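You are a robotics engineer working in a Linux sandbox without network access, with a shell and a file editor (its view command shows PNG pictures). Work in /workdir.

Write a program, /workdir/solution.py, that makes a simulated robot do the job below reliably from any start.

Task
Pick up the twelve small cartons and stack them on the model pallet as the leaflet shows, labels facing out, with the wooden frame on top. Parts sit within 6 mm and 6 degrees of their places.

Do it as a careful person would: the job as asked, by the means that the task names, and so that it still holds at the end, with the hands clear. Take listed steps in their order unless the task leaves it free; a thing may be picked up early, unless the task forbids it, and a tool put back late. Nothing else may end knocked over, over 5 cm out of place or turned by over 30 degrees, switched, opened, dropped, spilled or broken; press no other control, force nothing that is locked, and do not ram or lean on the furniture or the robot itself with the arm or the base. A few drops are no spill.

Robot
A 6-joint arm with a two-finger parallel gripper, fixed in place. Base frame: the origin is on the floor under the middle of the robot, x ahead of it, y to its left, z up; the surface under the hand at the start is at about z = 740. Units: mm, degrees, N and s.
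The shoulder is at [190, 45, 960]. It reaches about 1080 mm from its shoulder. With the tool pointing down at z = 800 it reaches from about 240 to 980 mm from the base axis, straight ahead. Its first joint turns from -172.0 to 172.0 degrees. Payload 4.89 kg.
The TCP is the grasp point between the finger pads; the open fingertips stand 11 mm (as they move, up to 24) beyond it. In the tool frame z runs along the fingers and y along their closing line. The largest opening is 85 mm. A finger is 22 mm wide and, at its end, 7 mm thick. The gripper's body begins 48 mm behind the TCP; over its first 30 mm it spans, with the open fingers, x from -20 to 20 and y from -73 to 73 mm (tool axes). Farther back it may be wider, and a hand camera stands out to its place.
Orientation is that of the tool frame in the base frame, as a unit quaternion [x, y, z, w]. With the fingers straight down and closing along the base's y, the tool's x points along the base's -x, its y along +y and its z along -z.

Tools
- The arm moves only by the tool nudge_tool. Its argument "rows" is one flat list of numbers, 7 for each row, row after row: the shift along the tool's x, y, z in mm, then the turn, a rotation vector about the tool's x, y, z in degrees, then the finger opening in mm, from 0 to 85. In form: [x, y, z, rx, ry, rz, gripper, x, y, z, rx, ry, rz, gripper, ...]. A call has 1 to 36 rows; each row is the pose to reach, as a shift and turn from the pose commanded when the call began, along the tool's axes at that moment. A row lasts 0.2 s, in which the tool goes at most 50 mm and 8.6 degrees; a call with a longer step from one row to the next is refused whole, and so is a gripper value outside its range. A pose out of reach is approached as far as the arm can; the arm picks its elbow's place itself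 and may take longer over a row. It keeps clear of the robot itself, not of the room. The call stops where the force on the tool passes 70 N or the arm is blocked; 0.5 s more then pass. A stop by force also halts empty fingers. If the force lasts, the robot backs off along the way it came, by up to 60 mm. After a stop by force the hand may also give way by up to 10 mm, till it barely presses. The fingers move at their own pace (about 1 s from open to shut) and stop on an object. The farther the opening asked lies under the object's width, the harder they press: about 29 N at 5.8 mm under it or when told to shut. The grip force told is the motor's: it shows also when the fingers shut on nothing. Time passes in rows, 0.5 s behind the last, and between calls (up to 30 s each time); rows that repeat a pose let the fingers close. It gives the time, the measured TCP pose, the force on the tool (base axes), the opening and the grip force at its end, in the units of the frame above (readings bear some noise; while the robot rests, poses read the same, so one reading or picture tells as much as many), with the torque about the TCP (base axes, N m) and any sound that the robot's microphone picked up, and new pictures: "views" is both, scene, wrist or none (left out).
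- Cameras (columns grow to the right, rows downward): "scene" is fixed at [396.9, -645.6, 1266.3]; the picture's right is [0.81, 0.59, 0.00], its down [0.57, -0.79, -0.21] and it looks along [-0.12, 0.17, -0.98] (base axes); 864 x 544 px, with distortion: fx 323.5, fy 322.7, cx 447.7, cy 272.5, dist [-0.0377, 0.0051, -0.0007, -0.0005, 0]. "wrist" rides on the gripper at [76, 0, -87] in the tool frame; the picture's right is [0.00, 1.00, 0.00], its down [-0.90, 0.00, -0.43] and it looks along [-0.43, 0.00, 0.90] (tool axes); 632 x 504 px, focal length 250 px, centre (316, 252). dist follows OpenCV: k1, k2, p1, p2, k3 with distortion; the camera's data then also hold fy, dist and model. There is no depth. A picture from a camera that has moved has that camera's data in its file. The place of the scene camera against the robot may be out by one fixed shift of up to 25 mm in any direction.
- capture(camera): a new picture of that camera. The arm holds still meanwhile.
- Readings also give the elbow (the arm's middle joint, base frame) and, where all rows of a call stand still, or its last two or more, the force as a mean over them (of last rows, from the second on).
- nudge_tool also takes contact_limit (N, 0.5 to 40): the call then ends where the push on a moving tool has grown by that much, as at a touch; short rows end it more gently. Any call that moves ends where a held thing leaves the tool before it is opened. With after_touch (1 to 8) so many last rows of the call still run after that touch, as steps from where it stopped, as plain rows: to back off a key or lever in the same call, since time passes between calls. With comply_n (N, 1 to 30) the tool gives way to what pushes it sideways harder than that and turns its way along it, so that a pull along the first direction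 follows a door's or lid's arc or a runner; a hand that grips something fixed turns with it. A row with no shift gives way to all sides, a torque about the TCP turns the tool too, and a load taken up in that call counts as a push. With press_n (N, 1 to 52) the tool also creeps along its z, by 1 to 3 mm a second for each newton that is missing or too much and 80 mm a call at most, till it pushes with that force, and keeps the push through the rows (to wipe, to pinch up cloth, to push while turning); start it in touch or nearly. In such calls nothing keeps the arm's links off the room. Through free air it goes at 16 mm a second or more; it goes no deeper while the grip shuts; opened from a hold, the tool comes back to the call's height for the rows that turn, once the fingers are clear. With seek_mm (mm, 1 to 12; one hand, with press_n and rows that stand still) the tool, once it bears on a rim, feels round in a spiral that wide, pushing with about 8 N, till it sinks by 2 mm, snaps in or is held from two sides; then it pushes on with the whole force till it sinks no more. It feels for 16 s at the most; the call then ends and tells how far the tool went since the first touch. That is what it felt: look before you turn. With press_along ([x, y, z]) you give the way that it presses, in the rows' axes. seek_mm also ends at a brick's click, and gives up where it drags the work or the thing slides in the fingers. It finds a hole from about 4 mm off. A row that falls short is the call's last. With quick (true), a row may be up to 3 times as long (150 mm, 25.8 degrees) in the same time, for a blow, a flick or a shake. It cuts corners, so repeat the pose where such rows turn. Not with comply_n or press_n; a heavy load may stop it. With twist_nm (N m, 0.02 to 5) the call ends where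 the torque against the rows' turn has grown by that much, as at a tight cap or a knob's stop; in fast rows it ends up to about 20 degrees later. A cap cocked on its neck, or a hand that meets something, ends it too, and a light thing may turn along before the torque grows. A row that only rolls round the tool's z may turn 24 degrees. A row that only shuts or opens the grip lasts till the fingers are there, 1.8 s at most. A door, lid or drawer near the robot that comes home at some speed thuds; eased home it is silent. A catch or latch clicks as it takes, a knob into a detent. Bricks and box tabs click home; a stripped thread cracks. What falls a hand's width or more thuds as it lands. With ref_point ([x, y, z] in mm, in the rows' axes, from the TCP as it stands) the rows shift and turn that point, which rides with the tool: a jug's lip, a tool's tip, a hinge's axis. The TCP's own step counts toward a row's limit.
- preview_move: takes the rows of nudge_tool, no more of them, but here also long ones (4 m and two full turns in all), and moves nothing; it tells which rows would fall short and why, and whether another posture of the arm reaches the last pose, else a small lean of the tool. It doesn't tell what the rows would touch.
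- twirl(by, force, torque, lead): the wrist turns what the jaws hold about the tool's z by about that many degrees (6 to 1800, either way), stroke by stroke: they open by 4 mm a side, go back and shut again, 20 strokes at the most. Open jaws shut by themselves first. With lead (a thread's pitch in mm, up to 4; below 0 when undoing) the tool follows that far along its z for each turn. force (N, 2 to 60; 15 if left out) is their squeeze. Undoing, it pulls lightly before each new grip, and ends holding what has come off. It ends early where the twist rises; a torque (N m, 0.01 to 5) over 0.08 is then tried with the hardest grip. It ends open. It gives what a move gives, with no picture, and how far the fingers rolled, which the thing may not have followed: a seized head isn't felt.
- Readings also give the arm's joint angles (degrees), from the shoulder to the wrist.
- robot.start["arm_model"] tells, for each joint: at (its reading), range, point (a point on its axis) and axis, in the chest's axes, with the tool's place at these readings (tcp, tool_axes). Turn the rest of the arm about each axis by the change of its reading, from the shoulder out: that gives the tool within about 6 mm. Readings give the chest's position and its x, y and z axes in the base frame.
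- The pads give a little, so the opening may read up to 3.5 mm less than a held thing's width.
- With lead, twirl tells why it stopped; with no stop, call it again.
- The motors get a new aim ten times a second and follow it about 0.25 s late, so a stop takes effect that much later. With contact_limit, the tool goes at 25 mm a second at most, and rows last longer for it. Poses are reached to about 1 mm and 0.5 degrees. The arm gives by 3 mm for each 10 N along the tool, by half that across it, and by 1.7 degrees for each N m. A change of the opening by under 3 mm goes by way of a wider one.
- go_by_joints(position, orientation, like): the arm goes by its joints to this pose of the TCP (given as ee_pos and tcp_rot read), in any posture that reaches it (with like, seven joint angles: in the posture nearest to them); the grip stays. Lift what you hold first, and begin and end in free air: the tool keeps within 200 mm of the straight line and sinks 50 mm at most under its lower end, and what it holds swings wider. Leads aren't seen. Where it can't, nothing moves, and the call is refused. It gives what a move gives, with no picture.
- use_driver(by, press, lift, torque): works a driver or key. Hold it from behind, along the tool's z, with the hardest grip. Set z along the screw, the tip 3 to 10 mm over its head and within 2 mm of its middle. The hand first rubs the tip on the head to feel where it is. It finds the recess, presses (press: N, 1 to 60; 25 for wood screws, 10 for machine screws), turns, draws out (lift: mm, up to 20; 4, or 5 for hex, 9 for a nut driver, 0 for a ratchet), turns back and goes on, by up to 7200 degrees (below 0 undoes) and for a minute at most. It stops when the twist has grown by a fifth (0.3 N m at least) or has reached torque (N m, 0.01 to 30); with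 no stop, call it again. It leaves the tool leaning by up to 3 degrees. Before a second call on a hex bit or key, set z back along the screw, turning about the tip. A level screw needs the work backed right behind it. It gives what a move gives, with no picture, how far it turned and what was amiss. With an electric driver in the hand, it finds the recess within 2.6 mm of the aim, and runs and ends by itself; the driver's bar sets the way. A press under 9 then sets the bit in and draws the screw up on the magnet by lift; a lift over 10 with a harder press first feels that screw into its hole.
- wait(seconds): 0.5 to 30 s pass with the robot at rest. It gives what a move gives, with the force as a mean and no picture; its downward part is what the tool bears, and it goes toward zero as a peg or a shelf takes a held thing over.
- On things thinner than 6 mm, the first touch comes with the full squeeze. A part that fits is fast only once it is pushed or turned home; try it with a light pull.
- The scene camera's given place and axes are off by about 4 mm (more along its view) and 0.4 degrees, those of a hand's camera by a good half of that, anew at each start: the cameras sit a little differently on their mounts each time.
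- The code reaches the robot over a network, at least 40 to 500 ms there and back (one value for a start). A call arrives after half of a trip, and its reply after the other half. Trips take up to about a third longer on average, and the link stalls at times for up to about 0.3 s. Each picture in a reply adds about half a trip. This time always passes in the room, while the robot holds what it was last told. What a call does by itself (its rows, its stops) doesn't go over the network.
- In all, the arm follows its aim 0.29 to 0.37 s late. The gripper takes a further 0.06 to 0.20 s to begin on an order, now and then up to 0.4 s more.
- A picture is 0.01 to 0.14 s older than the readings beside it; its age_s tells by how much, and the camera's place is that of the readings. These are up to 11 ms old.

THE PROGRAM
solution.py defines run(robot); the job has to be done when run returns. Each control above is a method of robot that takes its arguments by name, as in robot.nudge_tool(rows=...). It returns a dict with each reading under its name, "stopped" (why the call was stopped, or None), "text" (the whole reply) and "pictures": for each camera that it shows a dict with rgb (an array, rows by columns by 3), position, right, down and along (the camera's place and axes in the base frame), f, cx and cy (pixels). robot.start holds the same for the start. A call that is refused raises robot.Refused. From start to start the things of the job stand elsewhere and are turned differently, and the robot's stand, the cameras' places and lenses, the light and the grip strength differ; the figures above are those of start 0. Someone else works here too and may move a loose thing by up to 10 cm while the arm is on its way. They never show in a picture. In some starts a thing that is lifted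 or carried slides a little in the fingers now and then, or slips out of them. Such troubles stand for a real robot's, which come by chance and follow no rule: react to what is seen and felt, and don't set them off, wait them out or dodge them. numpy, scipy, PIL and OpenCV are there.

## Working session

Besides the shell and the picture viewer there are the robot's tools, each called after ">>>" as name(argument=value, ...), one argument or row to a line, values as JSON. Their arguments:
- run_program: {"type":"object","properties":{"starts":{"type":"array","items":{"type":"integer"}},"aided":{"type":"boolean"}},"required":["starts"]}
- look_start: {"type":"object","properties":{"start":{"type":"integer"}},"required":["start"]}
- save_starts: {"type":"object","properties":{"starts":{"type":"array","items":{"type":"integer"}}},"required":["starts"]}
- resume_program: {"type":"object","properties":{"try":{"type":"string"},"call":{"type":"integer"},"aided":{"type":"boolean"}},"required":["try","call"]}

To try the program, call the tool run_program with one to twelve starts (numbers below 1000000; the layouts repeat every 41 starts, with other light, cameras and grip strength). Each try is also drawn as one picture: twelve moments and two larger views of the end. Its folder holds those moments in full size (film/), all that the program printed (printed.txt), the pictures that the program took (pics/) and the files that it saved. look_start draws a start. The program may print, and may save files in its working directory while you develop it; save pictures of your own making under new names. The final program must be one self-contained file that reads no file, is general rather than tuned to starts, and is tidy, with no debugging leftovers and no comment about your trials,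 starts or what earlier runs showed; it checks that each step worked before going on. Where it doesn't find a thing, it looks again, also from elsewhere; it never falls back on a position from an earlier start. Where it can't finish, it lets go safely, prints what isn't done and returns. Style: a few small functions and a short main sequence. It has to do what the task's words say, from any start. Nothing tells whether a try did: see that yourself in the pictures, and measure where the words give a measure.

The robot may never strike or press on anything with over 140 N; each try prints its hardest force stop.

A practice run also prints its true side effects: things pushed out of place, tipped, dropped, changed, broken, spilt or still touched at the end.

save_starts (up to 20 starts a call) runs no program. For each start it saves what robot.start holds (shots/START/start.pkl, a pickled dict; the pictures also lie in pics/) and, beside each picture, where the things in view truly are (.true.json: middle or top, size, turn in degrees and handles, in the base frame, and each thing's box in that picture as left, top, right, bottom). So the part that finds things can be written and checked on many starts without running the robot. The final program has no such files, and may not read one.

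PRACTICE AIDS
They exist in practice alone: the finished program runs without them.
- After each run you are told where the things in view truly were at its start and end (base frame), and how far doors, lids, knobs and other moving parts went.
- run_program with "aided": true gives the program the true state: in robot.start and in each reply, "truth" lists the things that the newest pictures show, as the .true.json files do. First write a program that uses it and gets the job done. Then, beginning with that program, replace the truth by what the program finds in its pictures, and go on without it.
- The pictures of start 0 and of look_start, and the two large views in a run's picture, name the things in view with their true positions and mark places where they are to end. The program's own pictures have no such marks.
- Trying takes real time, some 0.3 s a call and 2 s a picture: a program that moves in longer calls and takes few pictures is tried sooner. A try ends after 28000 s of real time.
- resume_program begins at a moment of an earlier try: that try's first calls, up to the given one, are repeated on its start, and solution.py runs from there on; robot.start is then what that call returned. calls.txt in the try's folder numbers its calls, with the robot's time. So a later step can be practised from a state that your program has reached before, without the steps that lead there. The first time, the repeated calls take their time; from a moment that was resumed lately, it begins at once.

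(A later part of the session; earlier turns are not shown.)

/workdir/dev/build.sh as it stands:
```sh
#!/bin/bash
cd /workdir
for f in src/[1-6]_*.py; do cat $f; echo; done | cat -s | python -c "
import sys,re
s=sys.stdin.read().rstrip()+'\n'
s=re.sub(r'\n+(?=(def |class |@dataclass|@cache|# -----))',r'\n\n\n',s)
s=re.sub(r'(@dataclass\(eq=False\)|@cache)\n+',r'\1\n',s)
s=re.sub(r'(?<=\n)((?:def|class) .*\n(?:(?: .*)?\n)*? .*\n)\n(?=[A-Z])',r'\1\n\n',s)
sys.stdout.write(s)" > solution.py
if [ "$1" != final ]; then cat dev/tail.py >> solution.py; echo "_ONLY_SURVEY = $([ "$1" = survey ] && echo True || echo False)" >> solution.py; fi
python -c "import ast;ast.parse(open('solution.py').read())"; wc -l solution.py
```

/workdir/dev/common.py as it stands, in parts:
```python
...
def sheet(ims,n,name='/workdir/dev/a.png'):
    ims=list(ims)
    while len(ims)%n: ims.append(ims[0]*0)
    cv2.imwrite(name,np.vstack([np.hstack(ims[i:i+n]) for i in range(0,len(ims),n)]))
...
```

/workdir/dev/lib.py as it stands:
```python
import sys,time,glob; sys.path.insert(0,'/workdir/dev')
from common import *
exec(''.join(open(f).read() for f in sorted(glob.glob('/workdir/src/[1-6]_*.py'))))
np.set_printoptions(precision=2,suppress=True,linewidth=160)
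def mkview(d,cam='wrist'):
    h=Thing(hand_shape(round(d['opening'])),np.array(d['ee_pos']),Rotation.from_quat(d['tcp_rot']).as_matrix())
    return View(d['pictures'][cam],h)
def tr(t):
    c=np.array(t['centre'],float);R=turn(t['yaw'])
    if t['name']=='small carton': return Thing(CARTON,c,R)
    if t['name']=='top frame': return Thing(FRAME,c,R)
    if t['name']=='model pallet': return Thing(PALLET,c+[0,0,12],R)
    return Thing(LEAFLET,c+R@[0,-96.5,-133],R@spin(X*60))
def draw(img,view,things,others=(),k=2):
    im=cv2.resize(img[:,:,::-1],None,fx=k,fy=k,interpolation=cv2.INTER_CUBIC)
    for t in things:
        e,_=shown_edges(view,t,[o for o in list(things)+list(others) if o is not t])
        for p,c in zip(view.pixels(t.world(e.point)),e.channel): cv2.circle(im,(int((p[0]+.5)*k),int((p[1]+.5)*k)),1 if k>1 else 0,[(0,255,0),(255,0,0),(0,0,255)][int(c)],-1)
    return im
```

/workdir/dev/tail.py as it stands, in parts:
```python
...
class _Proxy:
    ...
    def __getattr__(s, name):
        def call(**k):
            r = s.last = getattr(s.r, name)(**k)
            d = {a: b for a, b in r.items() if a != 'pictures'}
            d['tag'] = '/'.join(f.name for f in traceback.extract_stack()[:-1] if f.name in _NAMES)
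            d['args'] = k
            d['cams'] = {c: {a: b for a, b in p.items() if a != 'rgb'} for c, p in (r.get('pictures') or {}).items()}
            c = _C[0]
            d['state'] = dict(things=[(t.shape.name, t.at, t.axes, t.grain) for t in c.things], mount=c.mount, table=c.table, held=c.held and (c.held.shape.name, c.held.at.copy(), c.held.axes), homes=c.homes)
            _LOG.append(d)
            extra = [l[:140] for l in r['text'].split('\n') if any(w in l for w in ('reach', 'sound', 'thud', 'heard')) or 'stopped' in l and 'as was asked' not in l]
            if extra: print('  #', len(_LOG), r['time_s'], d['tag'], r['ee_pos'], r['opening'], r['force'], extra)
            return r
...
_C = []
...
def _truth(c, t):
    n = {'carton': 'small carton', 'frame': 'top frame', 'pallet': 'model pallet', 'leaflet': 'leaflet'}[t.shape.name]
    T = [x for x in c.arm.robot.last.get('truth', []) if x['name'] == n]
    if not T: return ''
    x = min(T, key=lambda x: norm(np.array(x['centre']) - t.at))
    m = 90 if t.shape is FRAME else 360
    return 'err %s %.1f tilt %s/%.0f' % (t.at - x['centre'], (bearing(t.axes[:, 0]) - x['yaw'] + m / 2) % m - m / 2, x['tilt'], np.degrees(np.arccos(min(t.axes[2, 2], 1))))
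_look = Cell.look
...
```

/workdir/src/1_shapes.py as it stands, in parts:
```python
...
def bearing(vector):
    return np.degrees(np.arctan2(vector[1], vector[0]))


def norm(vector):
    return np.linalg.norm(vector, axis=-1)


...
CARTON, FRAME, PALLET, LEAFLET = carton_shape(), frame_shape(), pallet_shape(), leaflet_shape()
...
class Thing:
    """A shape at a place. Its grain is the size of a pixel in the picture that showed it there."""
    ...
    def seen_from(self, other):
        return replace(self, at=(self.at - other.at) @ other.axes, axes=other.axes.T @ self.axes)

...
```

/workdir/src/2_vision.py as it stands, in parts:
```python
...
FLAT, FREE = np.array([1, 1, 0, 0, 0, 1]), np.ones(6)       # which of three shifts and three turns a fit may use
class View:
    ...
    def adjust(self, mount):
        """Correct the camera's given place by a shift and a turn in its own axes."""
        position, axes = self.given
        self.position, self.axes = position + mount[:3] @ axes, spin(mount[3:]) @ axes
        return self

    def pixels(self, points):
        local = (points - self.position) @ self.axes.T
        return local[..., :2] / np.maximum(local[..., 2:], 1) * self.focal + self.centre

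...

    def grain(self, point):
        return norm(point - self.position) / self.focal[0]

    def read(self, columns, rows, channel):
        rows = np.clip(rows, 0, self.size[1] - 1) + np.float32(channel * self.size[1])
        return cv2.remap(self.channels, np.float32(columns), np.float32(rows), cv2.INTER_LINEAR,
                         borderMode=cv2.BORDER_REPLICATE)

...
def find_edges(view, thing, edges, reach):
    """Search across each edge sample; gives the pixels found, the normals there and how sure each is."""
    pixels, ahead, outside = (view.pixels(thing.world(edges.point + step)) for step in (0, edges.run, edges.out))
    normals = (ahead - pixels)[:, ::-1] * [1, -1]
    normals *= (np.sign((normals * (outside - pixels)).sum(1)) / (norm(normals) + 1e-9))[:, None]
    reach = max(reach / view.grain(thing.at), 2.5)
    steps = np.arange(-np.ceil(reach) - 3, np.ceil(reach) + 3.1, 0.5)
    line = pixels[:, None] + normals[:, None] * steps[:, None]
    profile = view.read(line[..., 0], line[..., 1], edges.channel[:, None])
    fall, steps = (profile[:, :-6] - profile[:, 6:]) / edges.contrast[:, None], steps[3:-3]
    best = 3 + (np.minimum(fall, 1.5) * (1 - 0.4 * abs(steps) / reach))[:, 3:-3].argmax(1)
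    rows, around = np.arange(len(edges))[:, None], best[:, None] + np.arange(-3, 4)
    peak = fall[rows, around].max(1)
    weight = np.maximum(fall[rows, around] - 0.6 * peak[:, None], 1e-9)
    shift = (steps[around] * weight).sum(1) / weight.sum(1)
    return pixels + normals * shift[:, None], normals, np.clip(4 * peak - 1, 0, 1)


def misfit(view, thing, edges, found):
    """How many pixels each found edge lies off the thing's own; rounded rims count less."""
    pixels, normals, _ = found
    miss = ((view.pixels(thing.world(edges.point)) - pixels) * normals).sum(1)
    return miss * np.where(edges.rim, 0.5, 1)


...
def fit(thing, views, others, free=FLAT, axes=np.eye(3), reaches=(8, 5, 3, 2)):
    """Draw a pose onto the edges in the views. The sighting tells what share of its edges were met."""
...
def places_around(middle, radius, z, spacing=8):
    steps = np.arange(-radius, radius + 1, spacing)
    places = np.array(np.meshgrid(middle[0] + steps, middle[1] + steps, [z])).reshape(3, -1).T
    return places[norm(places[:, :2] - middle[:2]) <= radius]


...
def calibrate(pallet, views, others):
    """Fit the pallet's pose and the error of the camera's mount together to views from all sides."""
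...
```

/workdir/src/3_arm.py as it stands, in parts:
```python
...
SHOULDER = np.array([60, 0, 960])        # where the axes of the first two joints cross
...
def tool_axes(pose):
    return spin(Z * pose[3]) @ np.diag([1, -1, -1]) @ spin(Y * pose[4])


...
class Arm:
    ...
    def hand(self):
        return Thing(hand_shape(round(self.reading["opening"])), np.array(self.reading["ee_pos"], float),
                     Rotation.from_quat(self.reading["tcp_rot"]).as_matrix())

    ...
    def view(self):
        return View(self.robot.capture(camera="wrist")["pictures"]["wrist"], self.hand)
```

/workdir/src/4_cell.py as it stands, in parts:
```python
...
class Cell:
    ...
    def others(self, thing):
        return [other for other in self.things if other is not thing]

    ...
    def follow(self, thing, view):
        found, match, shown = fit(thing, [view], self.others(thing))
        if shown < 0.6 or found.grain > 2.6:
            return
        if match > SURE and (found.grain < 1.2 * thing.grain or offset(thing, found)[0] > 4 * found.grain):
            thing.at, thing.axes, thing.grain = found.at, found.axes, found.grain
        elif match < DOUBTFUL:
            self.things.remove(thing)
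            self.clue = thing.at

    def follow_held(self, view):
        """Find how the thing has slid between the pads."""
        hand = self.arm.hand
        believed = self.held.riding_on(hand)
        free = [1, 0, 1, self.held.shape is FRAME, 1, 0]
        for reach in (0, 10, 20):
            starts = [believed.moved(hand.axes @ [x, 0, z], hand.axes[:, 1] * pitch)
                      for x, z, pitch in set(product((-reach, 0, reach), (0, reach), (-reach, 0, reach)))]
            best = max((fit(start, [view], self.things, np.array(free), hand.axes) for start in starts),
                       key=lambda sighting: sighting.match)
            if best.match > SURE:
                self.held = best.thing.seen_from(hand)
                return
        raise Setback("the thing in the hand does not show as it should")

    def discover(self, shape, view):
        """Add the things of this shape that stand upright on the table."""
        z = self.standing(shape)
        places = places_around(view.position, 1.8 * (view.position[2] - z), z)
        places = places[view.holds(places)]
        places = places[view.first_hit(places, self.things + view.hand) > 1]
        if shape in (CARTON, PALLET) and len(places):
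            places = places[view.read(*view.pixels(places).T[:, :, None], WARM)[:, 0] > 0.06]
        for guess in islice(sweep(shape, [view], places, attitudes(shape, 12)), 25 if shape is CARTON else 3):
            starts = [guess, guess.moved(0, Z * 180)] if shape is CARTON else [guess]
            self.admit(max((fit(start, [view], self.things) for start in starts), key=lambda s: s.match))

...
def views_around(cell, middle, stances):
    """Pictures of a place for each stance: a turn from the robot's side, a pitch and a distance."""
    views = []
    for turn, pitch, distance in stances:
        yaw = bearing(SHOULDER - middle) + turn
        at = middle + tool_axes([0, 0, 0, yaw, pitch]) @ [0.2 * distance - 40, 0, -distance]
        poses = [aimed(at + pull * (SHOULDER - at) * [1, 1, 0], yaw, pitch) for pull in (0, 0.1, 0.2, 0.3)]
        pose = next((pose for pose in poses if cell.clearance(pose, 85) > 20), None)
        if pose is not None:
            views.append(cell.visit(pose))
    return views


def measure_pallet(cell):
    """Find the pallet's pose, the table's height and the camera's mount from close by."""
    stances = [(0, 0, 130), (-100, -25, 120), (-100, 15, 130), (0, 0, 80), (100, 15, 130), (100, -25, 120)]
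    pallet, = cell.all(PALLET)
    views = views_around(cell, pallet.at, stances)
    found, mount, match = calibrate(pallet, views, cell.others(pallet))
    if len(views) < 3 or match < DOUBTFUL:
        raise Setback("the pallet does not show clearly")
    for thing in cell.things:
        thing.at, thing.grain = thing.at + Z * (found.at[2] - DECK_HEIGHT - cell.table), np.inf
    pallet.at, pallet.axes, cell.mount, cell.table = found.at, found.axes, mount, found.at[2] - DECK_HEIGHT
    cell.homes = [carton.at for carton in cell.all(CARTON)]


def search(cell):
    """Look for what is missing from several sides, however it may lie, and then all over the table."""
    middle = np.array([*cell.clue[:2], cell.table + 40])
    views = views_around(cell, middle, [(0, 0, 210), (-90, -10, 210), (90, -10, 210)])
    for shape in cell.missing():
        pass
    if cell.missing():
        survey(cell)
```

>>> run_program(
  starts=[8,31,4],
  aided=true,
)

```text
start 8: the program crashed; ended at 52 s after 19 calls; force stops 0; side effects: none; picture: runs/009_start8/film.png
truly, at the start (base frame, mm): small carton middle [125.0, -561.0, 761.0], turned 36.0 degrees; small carton middle [351.0, -328.0, 761.0], turned 63.0 degrees; small carton middle [217.0, -626.0, 761.0], turned 118.0 degrees; small carton middle [259.0, -808.0, 761.0], turned -83.0 degrees; small carton middle [291.0, -421.0, 761.0], turned 152.0 degrees; small carton middle [352.0, -732.0, 761.0], turned -10.0 degrees; small carton middle [30.0, -721.0, 761.0], turned 14.0 degrees; small carton middle [165.0, -742.0, 761.0], turned 29.0 degrees; small carton middle [505.0, -293.0, 761.0], turned -103.0 degrees; small carton middle [576.0, -128.0, 761.0], turned 166.0 degrees; small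 carton middle [593.0, -354.0, 761.0], turned -143.0 degrees; small carton middle [576.0, -568.0, 761.0], turned -118.0 degrees; top frame middle [764.0, -194.0, 748.0], turned 79.0 degrees
truly, at the end (base frame, mm): small carton middle [351.0, -328.0, 761.0], turned 63.0 degrees; small carton middle [217.0, -626.0, 761.0], turned 118.0 degrees; small carton middle [259.0, -808.0, 761.0], turned -83.0 degrees; small carton middle [291.0, -421.0, 761.0], turned 152.0 degrees; small carton middle [352.0, -732.0, 761.0], turned -10.0 degrees; small carton middle [30.0, -721.0, 761.0], turned 14.0 degrees; small carton middle [165.0, -742.0, 761.0], turned 29.0 degrees; small carton middle [505.0, -293.0, 761.0], turned -103.0 degrees; small carton middle [576.0, -128.0, 761.0], turned 166.0 degrees; small carton middle [593.0, -354.0, 761.0], turned -143.0 degrees; small carton middle [576.0, -568.0, 761.0], turned -118.0 degrees; top frame middle [764.0, -194.0, 748.0], turned 79.0 degrees; model pallet middle [428.0, -499.0, 755.0], turned -135.0 degrees; leaflet middle [633.0, -740.0, 873.0], turned -135.0 degrees
  look 3 [  82.4 -619.8 1090.1   92.3    0.2] lost 0 new 8
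  look 5 [ 312.1 -567.5 1091.2  113.5   -0.1] lost 0 new 5
  look 7 [ 506.  -429.  1087.   136.1    0.1] lost 0 new 2
  look 9 [ 436.2 -513.5  898.4  126.6   -0.1] lost 0 new 0
  look 11 [ 461.4 -479.9  881.2   26.6  -25.1] lost 0 new 0
  look 13 [ 384.7 -520.1  889.8   26.4   15. ] lost 0 new 0
  look 15 [ 441.  -517.   847.6  126.5   -0.1] lost 0 new 0
  look 17 [ 461.2 -463.7  889.3  226.3   15.3] lost 0 new 0
  look 19 [ 402.5 -525.   881.9  226.4  -25.4] lost 1 new 0
CAL 19 [ 427.9 -497.9  764.7] 45.76 mount [-0.96, -0.78, 0.69, 0.05, -0.3, 0.65] err [-0.1  1.1  9.7] -179.2 tilt 0/0 [11, 1, 1]
Stopped: survey only
Not done
Traceback (most recent call last):
  File "solution.py", line 1010, in run
    print('END', len(_LOG), _LOG and _LOG[-1]['time_s'], 'real %.0f cpu %.0f' % (time.time() - t0, time.process_time()))
                                     ~~~~~~~~^^^^^^^^^^
KeyError: 'time_s'

start 31: the program crashed; ended at 55 s after 19 calls; force stops 0; side effects: none; picture: runs/009_start31/film.png
truly, at the start (base frame, mm): small carton middle [205.0, -628.0, 761.0], turned 53.0 degrees; small carton middle [245.0, -711.0, 761.0], turned -126.0 degrees; small carton middle [298.0, -540.0, 761.0], turned -122.0 degrees; small carton middle [396.0, -931.0, 761.0], turned 159.0 degrees; small carton middle [50.0, -816.0, 761.0], turned -34.0 degrees; small carton middle [212.0, -900.0, 761.0], turned 139.0 degrees; small carton middle [345.0, -730.0, 761.0], turned 36.0 degrees; small carton middle [291.0, -987.0, 761.0], turned 33.0 degrees; small carton middle [488.0, -332.0, 761.0], turned -168.0 degrees; small carton middle [697.0, -520.0, 761.0], turned 164.0 degrees; top frame middle [726.0, -217.0, 748.0], turned -126.0 degrees
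truly, at the end (base frame, mm): small carton middle [205.0, -628.0, 761.0], turned 53.0 degrees; small carton middle [245.0, -711.0, 761.0], turned -126.0 degrees; small carton middle [298.0, -540.0, 761.0], turned -122.0 degrees; small carton middle [396.0, -931.0, 761.0], turned 159.0 degrees; small carton middle [50.0, -816.0, 761.0], turned -34.0 degrees; small carton middle [212.0, -900.0, 761.0], turned 139.0 degrees; small carton middle [345.0, -730.0, 761.0], turned 36.0 degrees; small carton middle [291.0, -987.0, 761.0], turned 33.0 degrees; small carton middle [377.0, -428.0, 761.0], turned -173.0 degrees; small carton middle [547.0, -432.0, 761.0], turned 22.0 degrees; small carton middle [488.0, -332.0, 761.0], turned -168.0 degrees; small carton middle [697.0, -520.0, 761.0], turned 164.0 degrees; top frame middle [726.0, -217.0, 748.0], turned -126.0 degrees; model pallet middle [463.0, -605.0, 755.0], turned -135.0 degrees; leaflet middle [775.0, -771.0, 873.0], turned -143.0 degrees
  look 3 [  81.4 -618.8 1088.9   91.9    0. ] lost 0 new 9
  look 5 [ 312.7 -565.2 1091.9  114.2   -0. ] lost 0 new 6
  look 7 [ 507.5 -432.8 1089.2  135.8   -0. ] lost 0 new 1
  look 9 [ 463.6 -613.   897.7  123.4    0.2] lost 0 new 0
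  look 11 [ 493.1 -586.   883.9   23.9  -25.1] lost 2 new 0
  look 13 [ 414.7 -619.7  889.3   23.4   15.4] lost 0 new 0
  look 15 [ 471.3 -619.5  845.7  123.5    0.3] lost 0 new 0
  look 17 [ 493.  -567.2  888.8  223.5   15. ] lost 0 new 0
  look 19 [ 432.  -625.4  881.6  223.9  -24.9] lost 1 new 0
CAL 19 [ 464.  -604.6  765.2] 45.15 mount [1.97, 0.94, -2.93, 0.25, 0.01, 0.01] err [ 1.   0.4 10.2] -179.9 tilt 0/0 [10, 1, 1]
Stopped: survey only
Not done
Traceback (most recent call last):
  File "solution.py", line 1010, in run
    print('END', len(_LOG), _LOG and _LOG[-1]['time_s'], 'real %.0f cpu %.0f' % (time.time() - t0, time.process_time()))
                                     ~~~~~~~~^^^^^^^^^^
KeyError: 'time_s'

start 4: the program crashed; ended at 55 s after 19 calls; force stops 0; side effects: none; picture: runs/009_start4/film.png
truly, at the start (base frame, mm): small carton middle [262.0, -569.0, 761.0], turned 27.0 degrees; small carton middle [372.0, -688.0, 761.0], turned -62.0 degrees; small carton middle [564.0, -720.0, 761.0], turned 47.0 degrees; small carton middle [303.0, -978.0, 761.0], turned -142.0 degrees; small carton middle [91.0, -819.0, 761.0], turned -78.0 degrees; small carton middle [170.0, -705.0, 761.0], turned 33.0 degrees; small carton middle [266.0, -756.0, 761.0], turned -122.0 degrees; small carton middle [401.0, -867.0, 761.0], turned -64.0 degrees; small carton middle [529.0, -383.0, 761.0], turned 129.0 degrees; small carton middle [400.0, -436.0, 761.0], turned 7.0 degrees; small carton middle [642.0, -465.0, 761.0], turned -131.0 degrees; small carton middle [764.0, -507.0, 761.0], turned 162.0 degrees; top frame middle [735.0, -263.0, 748.0], turned -131.0 degrees
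truly, at the end (base frame, mm): small carton middle [262.0, -569.0, 761.0], turned 27.0 degrees; small carton middle [372.0, -688.0, 761.0], turned -62.0 degrees; small carton middle [564.0, -720.0, 761.0], turned 47.0 degrees; small carton middle [303.0, -978.0, 761.0], turned -142.0 degrees; small carton middle [91.0, -819.0, 761.0], turned -78.0 degrees; small carton middle [170.0, -705.0, 761.0], turned 33.0 degrees; small carton middle [266.0, -756.0, 761.0], turned -122.0 degrees; small carton middle [401.0, -867.0, 761.0], turned -64.0 degrees; small carton middle [529.0, -383.0, 761.0], turned 129.0 degrees; small carton middle [400.0, -436.0, 761.0], turned 7.0 degrees; small carton middle [642.0, -465.0, 761.0], turned -131.0 degrees; small carton middle [764.0, -507.0, 761.0], turned 162.0 degrees; top frame middle [735.0, -263.0, 748.0], turned -131.0 degrees; model pallet middle [498.0, -569.0, 755.0], turned -135.0 degrees; leaflet middle [761.0, -795.0, 873.0], turned -133.0 degrees
  look 3 [  82.3 -619.1 1090.4   91.9    0.2] lost 0 new 10
  look 5 [ 313.2 -565.  1090.1  114.1   -0.2] lost 0 new 5
  look 7 [ 504.7 -431.4 1089.3  136.    -0.2] lost 0 new 2
  look 9 [ 509.4 -580.3  897.7  127.9    0.1] lost 0 new 0
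  look 11 [ 532.7 -551.8  882.6   27.9  -25. ] lost 1 new 0
  look 13 [ 460.8 -591.5  889.2   27.7   15.1] lost 0 new 0
  look 15 [ 514.8 -587.6  847.1  127.9    0.1] lost 0 new 0
  look 17 [ 533.8 -533.9  888.2  227.7   15.2] lost 0 new 0
  look 19 [ 476.8 -595.8  882.6  227.6  -25.2] lost 0 new 0
CAL 19 [ 497.5 -568.8  764.7] 44.64 mount [-4.32, -0.96, 3.38, 0.27, -0.01, -0.06] err [-0.5  0.2  9.7] 179.6 tilt 0/0 [13, 1, 1]
Stopped: survey only
Not done
Traceback (most recent call last):
  File "solution.py", line 1010, in run
    print('END', len(_LOG), _LOG and _LOG[-1]['time_s'], 'real %.0f cpu %.0f' % (time.time() - t0, time.process_time()))
                                     ~~~~~~~~^^^^^^^^^^
KeyError: 'time_s'
```

```bash
cd /workdir; wc -l src/*; python - <<'E'
p='dev/tail.py';s=open(p).read()
s=s.replace("d = {a: b for a, b in r.items() if a != 'pictures'}","d = {a: b for a, b in {**_C[0].arm.reading, **r}.items() if a != 'pictures'}")
s=s.replace("m = 90 if t.shape is FRAME else 360","m = 90 if t.shape is FRAME else 180 if t.shape is PALLET else 360")
s=s.replace("(t.at - x['centre'],","(t.at - x['centre'] - 12 * Z * (t.shape is PALLET),")
open(p,'w').write(s)
E
dev/build.sh survey
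```

```text
  198 src/1_shapes.py
  182 src/2_vision.py
  106 src/3_arm.py
  179 src/4_cell.py
  143 src/5_plan.py
  126 src/6_work.py
  934 total
1012 solution.py
```

>>> run_program(
  starts=[8,31,4],
  aided=true,
)

```text
start 8: the program ran to its end; ended at 55 s after 19 calls; force stops 0; side effects: none; picture: runs/010_start8/film.png
truly, at the start (base frame, mm): small carton middle [125.0, -561.0, 761.0], turned 36.0 degrees; small carton middle [351.0, -328.0, 761.0], turned 63.0 degrees; small carton middle [217.0, -626.0, 761.0], turned 118.0 degrees; small carton middle [259.0, -808.0, 761.0], turned -83.0 degrees; small carton middle [291.0, -421.0, 761.0], turned 152.0 degrees; small carton middle [352.0, -732.0, 761.0], turned -10.0 degrees; small carton middle [30.0, -721.0, 761.0], turned 14.0 degrees; small carton middle [165.0, -742.0, 761.0], turned 29.0 degrees; small carton middle [505.0, -293.0, 761.0], turned -103.0 degrees; small carton middle [576.0, -128.0, 761.0], turned 166.0 degrees; small carton middle [593.0, -354.0, 761.0], turned -143.0 degrees; small carton middle [576.0, -568.0, 761.0], turned -118.0 degrees; top frame middle [764.0, -194.0, 748.0], turned 79.0 degrees
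truly, at the end (base frame, mm): small carton middle [351.0, -328.0, 761.0], turned 63.0 degrees; small carton middle [217.0, -626.0, 761.0], turned 118.0 degrees; small carton middle [259.0, -808.0, 761.0], turned -83.0 degrees; small carton middle [291.0, -421.0, 761.0], turned 152.0 degrees; small carton middle [352.0, -732.0, 761.0], turned -10.0 degrees; small carton middle [30.0, -721.0, 761.0], turned 14.0 degrees; small carton middle [165.0, -742.0, 761.0], turned 29.0 degrees; small carton middle [505.0, -293.0, 761.0], turned -103.0 degrees; small carton middle [576.0, -128.0, 761.0], turned 166.0 degrees; small carton middle [593.0, -354.0, 761.0], turned -143.0 degrees; small carton middle [576.0, -568.0, 761.0], turned -118.0 degrees; top frame middle [764.0, -194.0, 748.0], turned 79.0 degrees; model pallet middle [428.0, -499.0, 755.0], turned -135.0 degrees; leaflet middle [633.0, -740.0, 873.0], turned -135.0 degrees
  look 3 [  82.4 -619.8 1090.1   92.3    0.2] lost 0 new 8
  look 5 [ 312.1 -567.5 1091.2  113.5   -0.1] lost 0 new 5
  look 7 [ 506.1 -429.1 1086.9  136.1   -0.3] lost 0 new 2
  look 9 [ 435.6 -512.7  898.5  126.5    0.4] lost 0 new 0
  look 11 [ 461.  -479.7  881.5   26.7  -25.2] lost 0 new 0
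  look 13 [ 384.5 -520.1  889.    26.1   15.2] lost 0 new 0
  look 15 [ 441.3 -517.2  847.6  126.6    0.4] lost 0 new 0
  look 17 [ 461.  -463.6  889.1  226.2   15. ] lost 0 new 0
  look 19 [ 402.5 -524.9  882.8  226.3  -24.8] lost 1 new 0
CAL 19 [ 427.8 -497.9  764.6] 45.55 mount [-0.83, -0.78, 0.71, 0.04, -0.21, 0.45] err [-0.2  1.1 -2.4] 0.6 tilt 0/0 [11, 1, 1]
Stopped: survey only
Not done
END 19 54.4 real 79 cpu 23

start 31: the program ran to its end; ended at 58 s after 19 calls; force stops 0; side effects: none; picture: runs/010_start31/film.png
truly, at the start (base frame, mm): small carton middle [205.0, -628.0, 761.0], turned 53.0 degrees; small carton middle [245.0, -711.0, 761.0], turned -126.0 degrees; small carton middle [298.0, -540.0, 761.0], turned -122.0 degrees; small carton middle [396.0, -931.0, 761.0], turned 159.0 degrees; small carton middle [50.0, -816.0, 761.0], turned -34.0 degrees; small carton middle [212.0, -900.0, 761.0], turned 139.0 degrees; small carton middle [345.0, -730.0, 761.0], turned 36.0 degrees; small carton middle [291.0, -987.0, 761.0], turned 33.0 degrees; small carton middle [488.0, -332.0, 761.0], turned -168.0 degrees; small carton middle [697.0, -520.0, 761.0], turned 164.0 degrees; top frame middle [726.0, -217.0, 748.0], turned -126.0 degrees
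truly, at the end (base frame, mm): small carton middle [205.0, -628.0, 761.0], turned 53.0 degrees; small carton middle [245.0, -711.0, 761.0], turned -126.0 degrees; small carton middle [298.0, -540.0, 761.0], turned -122.0 degrees; small carton middle [396.0, -931.0, 761.0], turned 159.0 degrees; small carton middle [50.0, -816.0, 761.0], turned -34.0 degrees; small carton middle [212.0, -900.0, 761.0], turned 139.0 degrees; small carton middle [345.0, -730.0, 761.0], turned 36.0 degrees; small carton middle [291.0, -987.0, 761.0], turned 33.0 degrees; small carton middle [377.0, -428.0, 761.0], turned -173.0 degrees; small carton middle [547.0, -432.0, 761.0], turned 22.0 degrees; small carton middle [488.0, -332.0, 761.0], turned -168.0 degrees; small carton middle [697.0, -520.0, 761.0], turned 164.0 degrees; top frame middle [726.0, -217.0, 748.0], turned -126.0 degrees; model pallet middle [463.0, -605.0, 755.0], turned -135.0 degrees; leaflet middle [775.0, -771.0, 873.0], turned -143.0 degrees
  look 3 [  81.6 -618.7 1089.1   91.9   -0.1] lost 0 new 9
  look 5 [ 312.3 -565.1 1092.2  113.9   -0.2] lost 0 new 5
  look 7 [ 507.2 -432.5 1087.9  136.     0.2] lost 0 new 1
  look 9 [ 464.6 -611.2  896.2  123.5    0.1] lost 0 new 0
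  look 11 [ 493.1 -586.5  884.    24.   -25. ] lost 2 new 0
  look 13 [ 415.  -619.1  889.7   23.3   15.1] lost 0 new 0
  look 15 [ 471.5 -619.3  846.3  123.5    0.4] lost 0 new 0
  look 17 [ 492.5 -568.1  888.6  223.7   15. ] lost 0 new 0
  look 19 [ 432.  -624.3  881.7  223.7  -25. ] lost 0 new 0
CAL 19 [ 464.  -604.6  765. ] 45.25 mount [1.74, 0.79, -2.8, 0.26, -0.07, 0.11] err [ 1.   0.4 -2. ] 0.3 tilt 0/0 [10, 1, 1]
Stopped: survey only
Not done
END 19 57.0 real 79 cpu 23

start 4: the program ran to its end; ended at 57 s after 19 calls; force stops 0; side effects: none; picture: runs/010_start4/film.png
truly, at the start (base frame, mm): small carton middle [262.0, -569.0, 761.0], turned 27.0 degrees; small carton middle [372.0, -688.0, 761.0], turned -62.0 degrees; small carton middle [564.0, -720.0, 761.0], turned 47.0 degrees; small carton middle [303.0, -978.0, 761.0], turned -142.0 degrees; small carton middle [91.0, -819.0, 761.0], turned -78.0 degrees; small carton middle [170.0, -705.0, 761.0], turned 33.0 degrees; small carton middle [266.0, -756.0, 761.0], turned -122.0 degrees; small carton middle [401.0, -867.0, 761.0], turned -64.0 degrees; small carton middle [529.0, -383.0, 761.0], turned 129.0 degrees; small carton middle [400.0, -436.0, 761.0], turned 7.0 degrees; small carton middle [642.0, -465.0, 761.0], turned -131.0 degrees; small carton middle [764.0, -507.0, 761.0], turned 162.0 degrees; top frame middle [735.0, -263.0, 748.0], turned -131.0 degrees
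truly, at the end (base frame, mm): small carton middle [262.0, -569.0, 761.0], turned 27.0 degrees; small carton middle [372.0, -688.0, 761.0], turned -62.0 degrees; small carton middle [564.0, -720.0, 761.0], turned 47.0 degrees; small carton middle [303.0, -978.0, 761.0], turned -142.0 degrees; small carton middle [91.0, -819.0, 761.0], turned -78.0 degrees; small carton middle [170.0, -705.0, 761.0], turned 33.0 degrees; small carton middle [266.0, -756.0, 761.0], turned -122.0 degrees; small carton middle [401.0, -867.0, 761.0], turned -64.0 degrees; small carton middle [529.0, -383.0, 761.0], turned 129.0 degrees; small carton middle [400.0, -436.0, 761.0], turned 7.0 degrees; small carton middle [642.0, -465.0, 761.0], turned -131.0 degrees; small carton middle [764.0, -507.0, 761.0], turned 162.0 degrees; top frame middle [735.0, -263.0, 748.0], turned -131.0 degrees; model pallet middle [498.0, -569.0, 755.0], turned -135.0 degrees; leaflet middle [761.0, -795.0, 873.0], turned -133.0 degrees
  look 3 [  81.9 -618.9 1090.    92.3   -0.1] lost 0 new 9
  look 5 [ 313.6 -567.  1089.9  113.6    0.2] lost 0 new 5
  look 7 [ 504.7 -430.7 1088.4  136.2   -0.2] lost 0 new 2
  look 9 [ 508.9 -580.5  898.6  127.7   -0.1] lost 0 new 0
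  look 11 [ 532.4 -551.7  882.5   28.   -25.1] lost 1 new 0
  look 13 [ 459.7 -591.   889.6   27.8   15.2] lost 0 new 0
  look 15 [ 515.4 -588.   846.5  127.7    0.1] lost 0 new 0
  look 17 [ 533.2 -533.   888.   227.8   15. ] lost 0 new 0
  look 19 [ 476.6 -596.4  883.4  227.6  -25. ] lost 0 new 0
CAL 19 [ 497.5 -568.8  764.7] 44.69 mount [-4.41, -0.71, 3.51, 0.2, -0.03, -0.02] err [-0.5  0.2 -2.3] -0.3 tilt 0/0 [12, 1, 1]
Stopped: survey only
Not done
END 19 56.5 real 78 cpu 28
```

```bash
cd /workdir/dev; cat >> lib.py <<'E'
SH={s.name:s for s in(CARTON,FRAME,PALLET,LEAFLET)}
def state(d): return [Thing(SH[n],a,R,g) for n,a,R,g in d['state']['things']]
def rawlog(run): return pickle.load(open(f'/workdir/runs/{run}/log.pkl','rb'))
def load(run):
    L=rawlog(run);F=sorted(glob.glob(f'/workdir/runs/{run}/pics/*_wrist.png'))[1:];out=[]
    for i,d in enumerate(L):
        d['n']=i+1
        if d.get('cams'):
            f=F.pop(0);d['pictures']={'wrist':dict(d['cams']['wrist'],rgb=cv2.imread(f)[:,:,::-1].copy(),file=f)};out.append(d)
    return out
E
cat > t5.py <<'E'
from lib import *
for run in ['010_start8','010_start31','010_start4']:
    L=load(run);cal=[d for d in L if 'measure' in d['tag']]
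    if run.endswith('8'): print(cal[0]['cams'],cal[0]['tcp_rot'],cal[0]['text'][:600])
    T=state(cal[-1]);P=[t for t in T if t.shape is PALLET][0];O=[t for t in T if t is not P]
    V=[mkview(d) for d in cal];p,m,q=calibrate(P,V,O);print(run,p.at,m,q)
    for v,d in zip(V,cal):
        v.adjust(m);s=fit(p,[v],O,FREE,reaches=(3,2,2));r=s.thing.seen_from(p)
        h=v.hand[0];cam=Thing(CARTON,v.given[0],v.given[1].T).seen_from(h)
        print('  ',s.match.round(2),r.at,Rotation.from_matrix(r.axes).as_rotvec(degrees=True),'cam',cam.at,Rotation.from_matrix(cam.axes).as_euler('zyx',degrees=True),d['cams']['wrist']['age_s'])
    ims=[]
    for d,e in zip(L,L[1:]):
        for t in state(d):
            if t.shape is CARTON and not any(norm(t.at-x.at)<12 for x in state(e)):
                v=mkview(d);O=[x for x in state(d) if norm(x.at-t.at)>1];s=fit(t,[v],O);print('lost',d['n'],t.at,s.match,s.shown,s.thing.grain,v.pixels(t.at))
                im=draw(d['pictures']['wrist']['rgb'],v,[t],O,k=1);cv2.circle(im,tuple(v.pixels(t.at).astype(int)),40,(255,0,255));ims.append(im)
    if ims: sheet(ims,3,f'/workdir/dev/a_{run}.png')
E
python t5.py; ls a_*
```

```text
{'wrist': {'position': array([ 390.5, -451.2,  984.6]), 'right': array([ 0.8,  0.6, -0. ]), 'down': array([ 0.54, -0.73,  0.43]), 'along': array([ 0.25, -0.34, -0.9 ]), 'f': 249.8, 'cx': 316.0, 'cy': 252.0, 'age_s': 0.027}} [0.45, 0.893, 0.001, -0.003] taken
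010_start8 [ 427.84 -497.88  764.56] [-0.83 -0.78  0.71  0.04 -0.21  0.45] 0.9303909142402228
   0.95 [-0.06  0.09  0.18] [-0.26  0.02  0.  ] cam [ 76.8    0.26 -85.62] [ 89.95 -25.69  -0.  ] 0.027
   0.96 [ 0.15 -0.01  0.29] [-0.13  0.28  0.02] cam [ 76.32  -0.59 -85.94] [ 89.94 -25.48  -0.13] 0.036
   0.86 [0.23 0.08 0.01] [-0.3   0.27 -0.06] cam [ 75.54  -0.81 -85.42] [ 89.97 -25.47  -0.1 ] 0.027
   0.87 [ 0.14 -0.01 -0.11] [-0.2   0.26  0.01] cam [ 76.42   0.34 -85.65] [ 89.94 -25.64  -0.14] 0.023
   0.87 [-0.05 -0.04  0.18] [ 0.01 -0.09 -0.04] cam [ 75.     0.63 -85.91] [ 90.   -25.51   0.06] 0.033
   0.89 [-0.04  0.18  0.19] [-0.45 -0.34 -0.07] cam [ 75.81   0.42 -85.33] [ 89.84 -25.48  -0.01] 0.022
010_start31 [ 464.02 -604.63  765.  ] [ 1.74  0.79 -2.8   0.26 -0.07  0.11] 0.9232634941673431
   0.88 [ 0.21 -0.09  0.04] [-0.2   0.28 -0.01] cam [ 75.49   0.68 -85.66] [ 89.82 -25.61  -0.09] 0.056
   0.96 [0.23 0.06 0.18] [-0.28  0.16  0.02] cam [ 76.6    0.22 -86.22] [ 89.93 -25.39  -0.09] 0.038
   0.9 [ 0.19  0.19 -0.02] [-0.26  0.07 -0.  ] cam [ 75.87   0.23 -85.43] [ 90.   -25.37  -0.02] 0.03
   0.85 [ 0.23  0.02 -0.1 ] [-0.06  0.39  0.01] cam [ 75.44   0.45 -85.77] [ 90.06 -25.6   -0.1 ] 0.025
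   0.91 [-0.39  0.1   0.05] [-0.11 -0.29 -0.03] cam [ 74.73  -0.43 -85.79] [ 89.93 -25.56   0.  ] 0.053
   0.91 [ 0.15  0.19 -0.73] [-0.26 -0.07 -0.05] cam [ 75.64  -0.43 -85.32] [ 89.97 -25.58   0.11] 0.041
lost 11 [  53.37 -810.2   761.  ] 0.23011220521048495 0.9661016949152542 2.4460198514347726 [326.59 362.1 ]
lost 11 [ 205.61 -626.35  761.  ] 0.35619352002938587 0.8620689655172413 1.6430178151226014 [265.63 322.63]
lost 11 [ 393.34 -922.71  761.  ] 0.774245279298005 1.0 1.794372530092767 [498.24 308.86]
010_start4 [ 497.49 -568.78  764.67] [-4.41 -0.71  3.51  0.2  -0.03 -0.02] 0.9260645966780813
   0.95 [ 0.04 -0.11 -0.01] [-0.04  0.05  0.02] cam [ 76.45   0.08 -85.47] [ 89.99 -25.45   0.07] 0.033
   0.94 [0.25 0.21 0.24] [-0.27  0.28  0.01] cam [ 76.03  -0.73 -85.43] [ 90.12 -25.54   0.05] 0.014
   0.87 [ 0.1  -0.04  0.03] [-0.    0.06  0.  ] cam [ 75.03  -0.68 -85.5 ] [ 90.08 -25.61   0.01] 0.016
   0.86 [ 0.15  0.03 -0.1 ] [-0.12  0.12 -0.01] cam [ 76.72   0.35 -85.43] [ 90.12 -25.42   0.18] 0.029
   0.9 [-0.12  0.16  0.14] [-0.25  0.03 -0.  ] cam [ 75.36   0.76 -85.27] [ 90.1  -25.43  -0.05] 0.044
   0.9 [-0.13 -0.01 -0.02] [0.04 0.39 0.02] cam [ 76.51   0.95 -85.74] [ 90.03 -25.47   0.09] 0.038
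lost 11 [  91.34 -814.8   761.  ] 0.2504052113166482 0.7966101694915254 2.570439321636816 [327.19 364.11]
a_010_start31.png
a_010_start4.png
```

```bash
cd /workdir/dev; python - <<'E'
from lib import *
L=load('010_start31');d=L[4];print(d['n']);v=mkview(d);T=state(d)
im=draw(d['pictures']['wrist']['rgb'],v,[t for t in T if t.shape is CARTON],T,k=3)[300:1250,300:1800];cv2.imwrite('a.png',im)
L=pickle.load(open('/workdir/runs/007_start0/log.pkl','rb'))
for d in [d for d in L if d.get('cams')][:8]:
    c=d['cams']['wrist'];R=Rotation.from_quat(d['tcp_rot']).as_matrix();print((c['position']-d['ee_pos'])@R, Rotation.from_matrix(R.T@np.array([c['right'],c['down'],c['along']]).T).as_euler('zyx',degrees=True))
E
```

```text
11
[ 74.89  -0.21 -85.49] [ 90.02 -25.52   0.05]
[ 75.23  -0.6  -85.5 ] [ 89.93 -25.54   0.03]
[ 75.59  -0.94 -85.68] [ 89.97 -25.57   0.09]
[ 74.94  -0.73 -85.75] [ 89.89 -25.56  -0.1 ]
[ 75.01   0.78 -85.39] [ 90.03 -25.56  -0.06]
[ 76.04  -0.64 -85.4 ] [ 90.   -25.4    0.01]
[ 76.41   0.29 -85.42] [ 89.98 -25.38   0.05]
[ 76.63   0.24 -85.76] [ 89.95 -25.4    0.03]
```

View /workdir/dev/a.png

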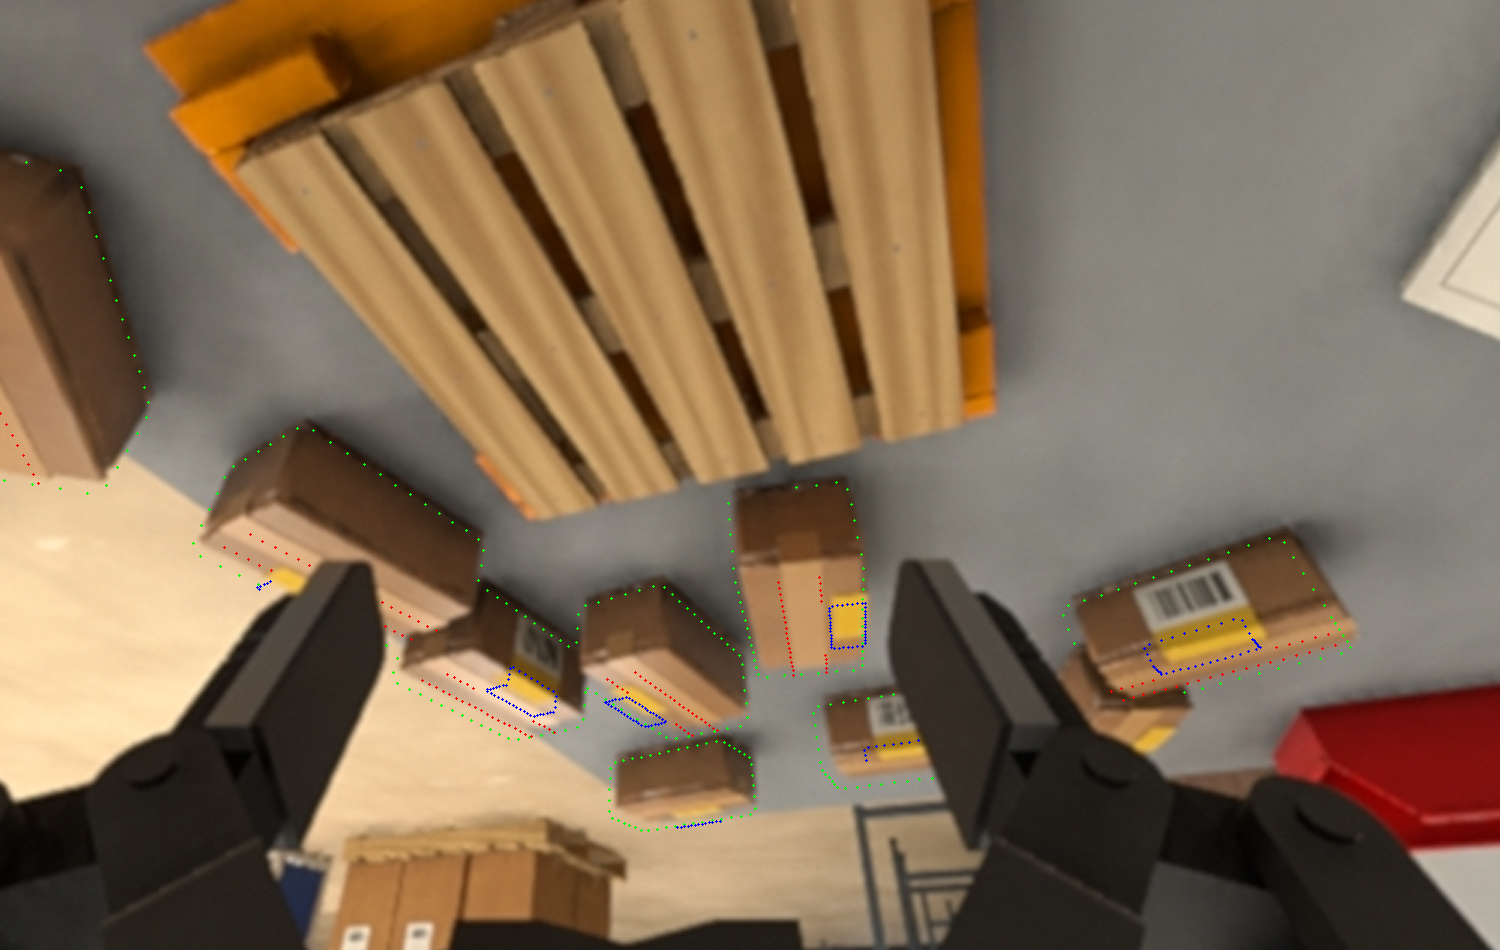

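```bash
cd /workdir; python - <<'E'
p='src/2_vision.py';s=open(p).read()
s=s.replace('''    def grain(self, point):
        return norm(point - self.position) / self.focal[0]
''','''    def pixel_size(self, point):
        return norm(point - self.position) / self.focal[0]

    def grain(self, point):
        """The length of a pixel on a level surface at the point; a flat view counts for nothing."""
        steepness = (self.position - point)[2] / norm(self.position - point)
        return self.pixel_size(point) / steepness if steepness > 0.5 else np.inf
''')
s=s.replace("reach = max(reach / view.grain(thing.at), 2.5)","reach = max(reach / view.pixel_size(thing.at), 2.5)")
s=s.replace('''    return miss * np.where(edges.rim, 0.5, 1)''','''    return miss * np.where(edges.rim, 0.5, 1) * min(view.pixel_size(thing.at), 1)''')
s=s.replace('''"""How many pixels each found edge lies off the thing's own; rounded rims count less."""''','''"""How far each found edge lies off the thing's own, in pixels or, close by, in mm; rounded rims count less."""''')
open(p,'w').write(s)
p='src/4_cell.py';s=open(p).read()
s=s.replace('''        found, match, shown = fit(thing, [view], self.others(thing))
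        if shown < 0.6 or found.grain > 2.6:
            return
''','''        if view.grain(thing.at) > 3:
            return
        found, match, shown = fit(thing, [view], self.others(thing))
        if shown < 0.6:
            return
''')
s=s.replace("free = [1, 0, 1, self.held.shape is FRAME, 1, 0]","free = [1, 1, 1, self.held.shape is FRAME, 1, 0]")
s=s.replace("places_around(view.position, 1.8 * (view.position[2] - z), z)","places_around(view.position, 1.7 * (view.position[2] - z), z)")
s=s.replace('''    for turn, pitch, distance in stances:
        yaw = bearing(SHOULDER - middle) + turn
        at = middle + tool_axes([0, 0, 0, yaw, pitch]) @ [0.2 * distance - 40, 0, -distance]''','''    for turn, pitch, aside, distance in stances:
        yaw = bearing(SHOULDER - middle) + turn
        at = middle + tool_axes([0, 0, 0, yaw, pitch]) @ [0.2 * distance - 40, aside, -distance]''')
s=s.replace("[(0, 0, 130), (-100, -25, 120), (-100, 15, 130), (0, 0, 80), (100, 15, 130), (100, -25, 120)]","[(0, 0, 80, 140), (-100, -25, 0, 120), (-100, 15, 0, 130), (0, 0, -80, 120), (100, 15, 0, 130),\n               (100, -25, 0, 120)]")
s=s.replace("[(0, 0, 210), (-90, -10, 210), (90, -10, 210)]","[(0, 0, 0, 210), (-90, -10, 0, 210), (90, -10, 0, 210)]")
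s=s.replace("a turn from the robot's side, a pitch and a distance","a turn from the robot's side, a pitch, a step aside, a distance")
open(p,'w').write(s)
E
dev/build.sh
```

```text
1020 solution.py
```

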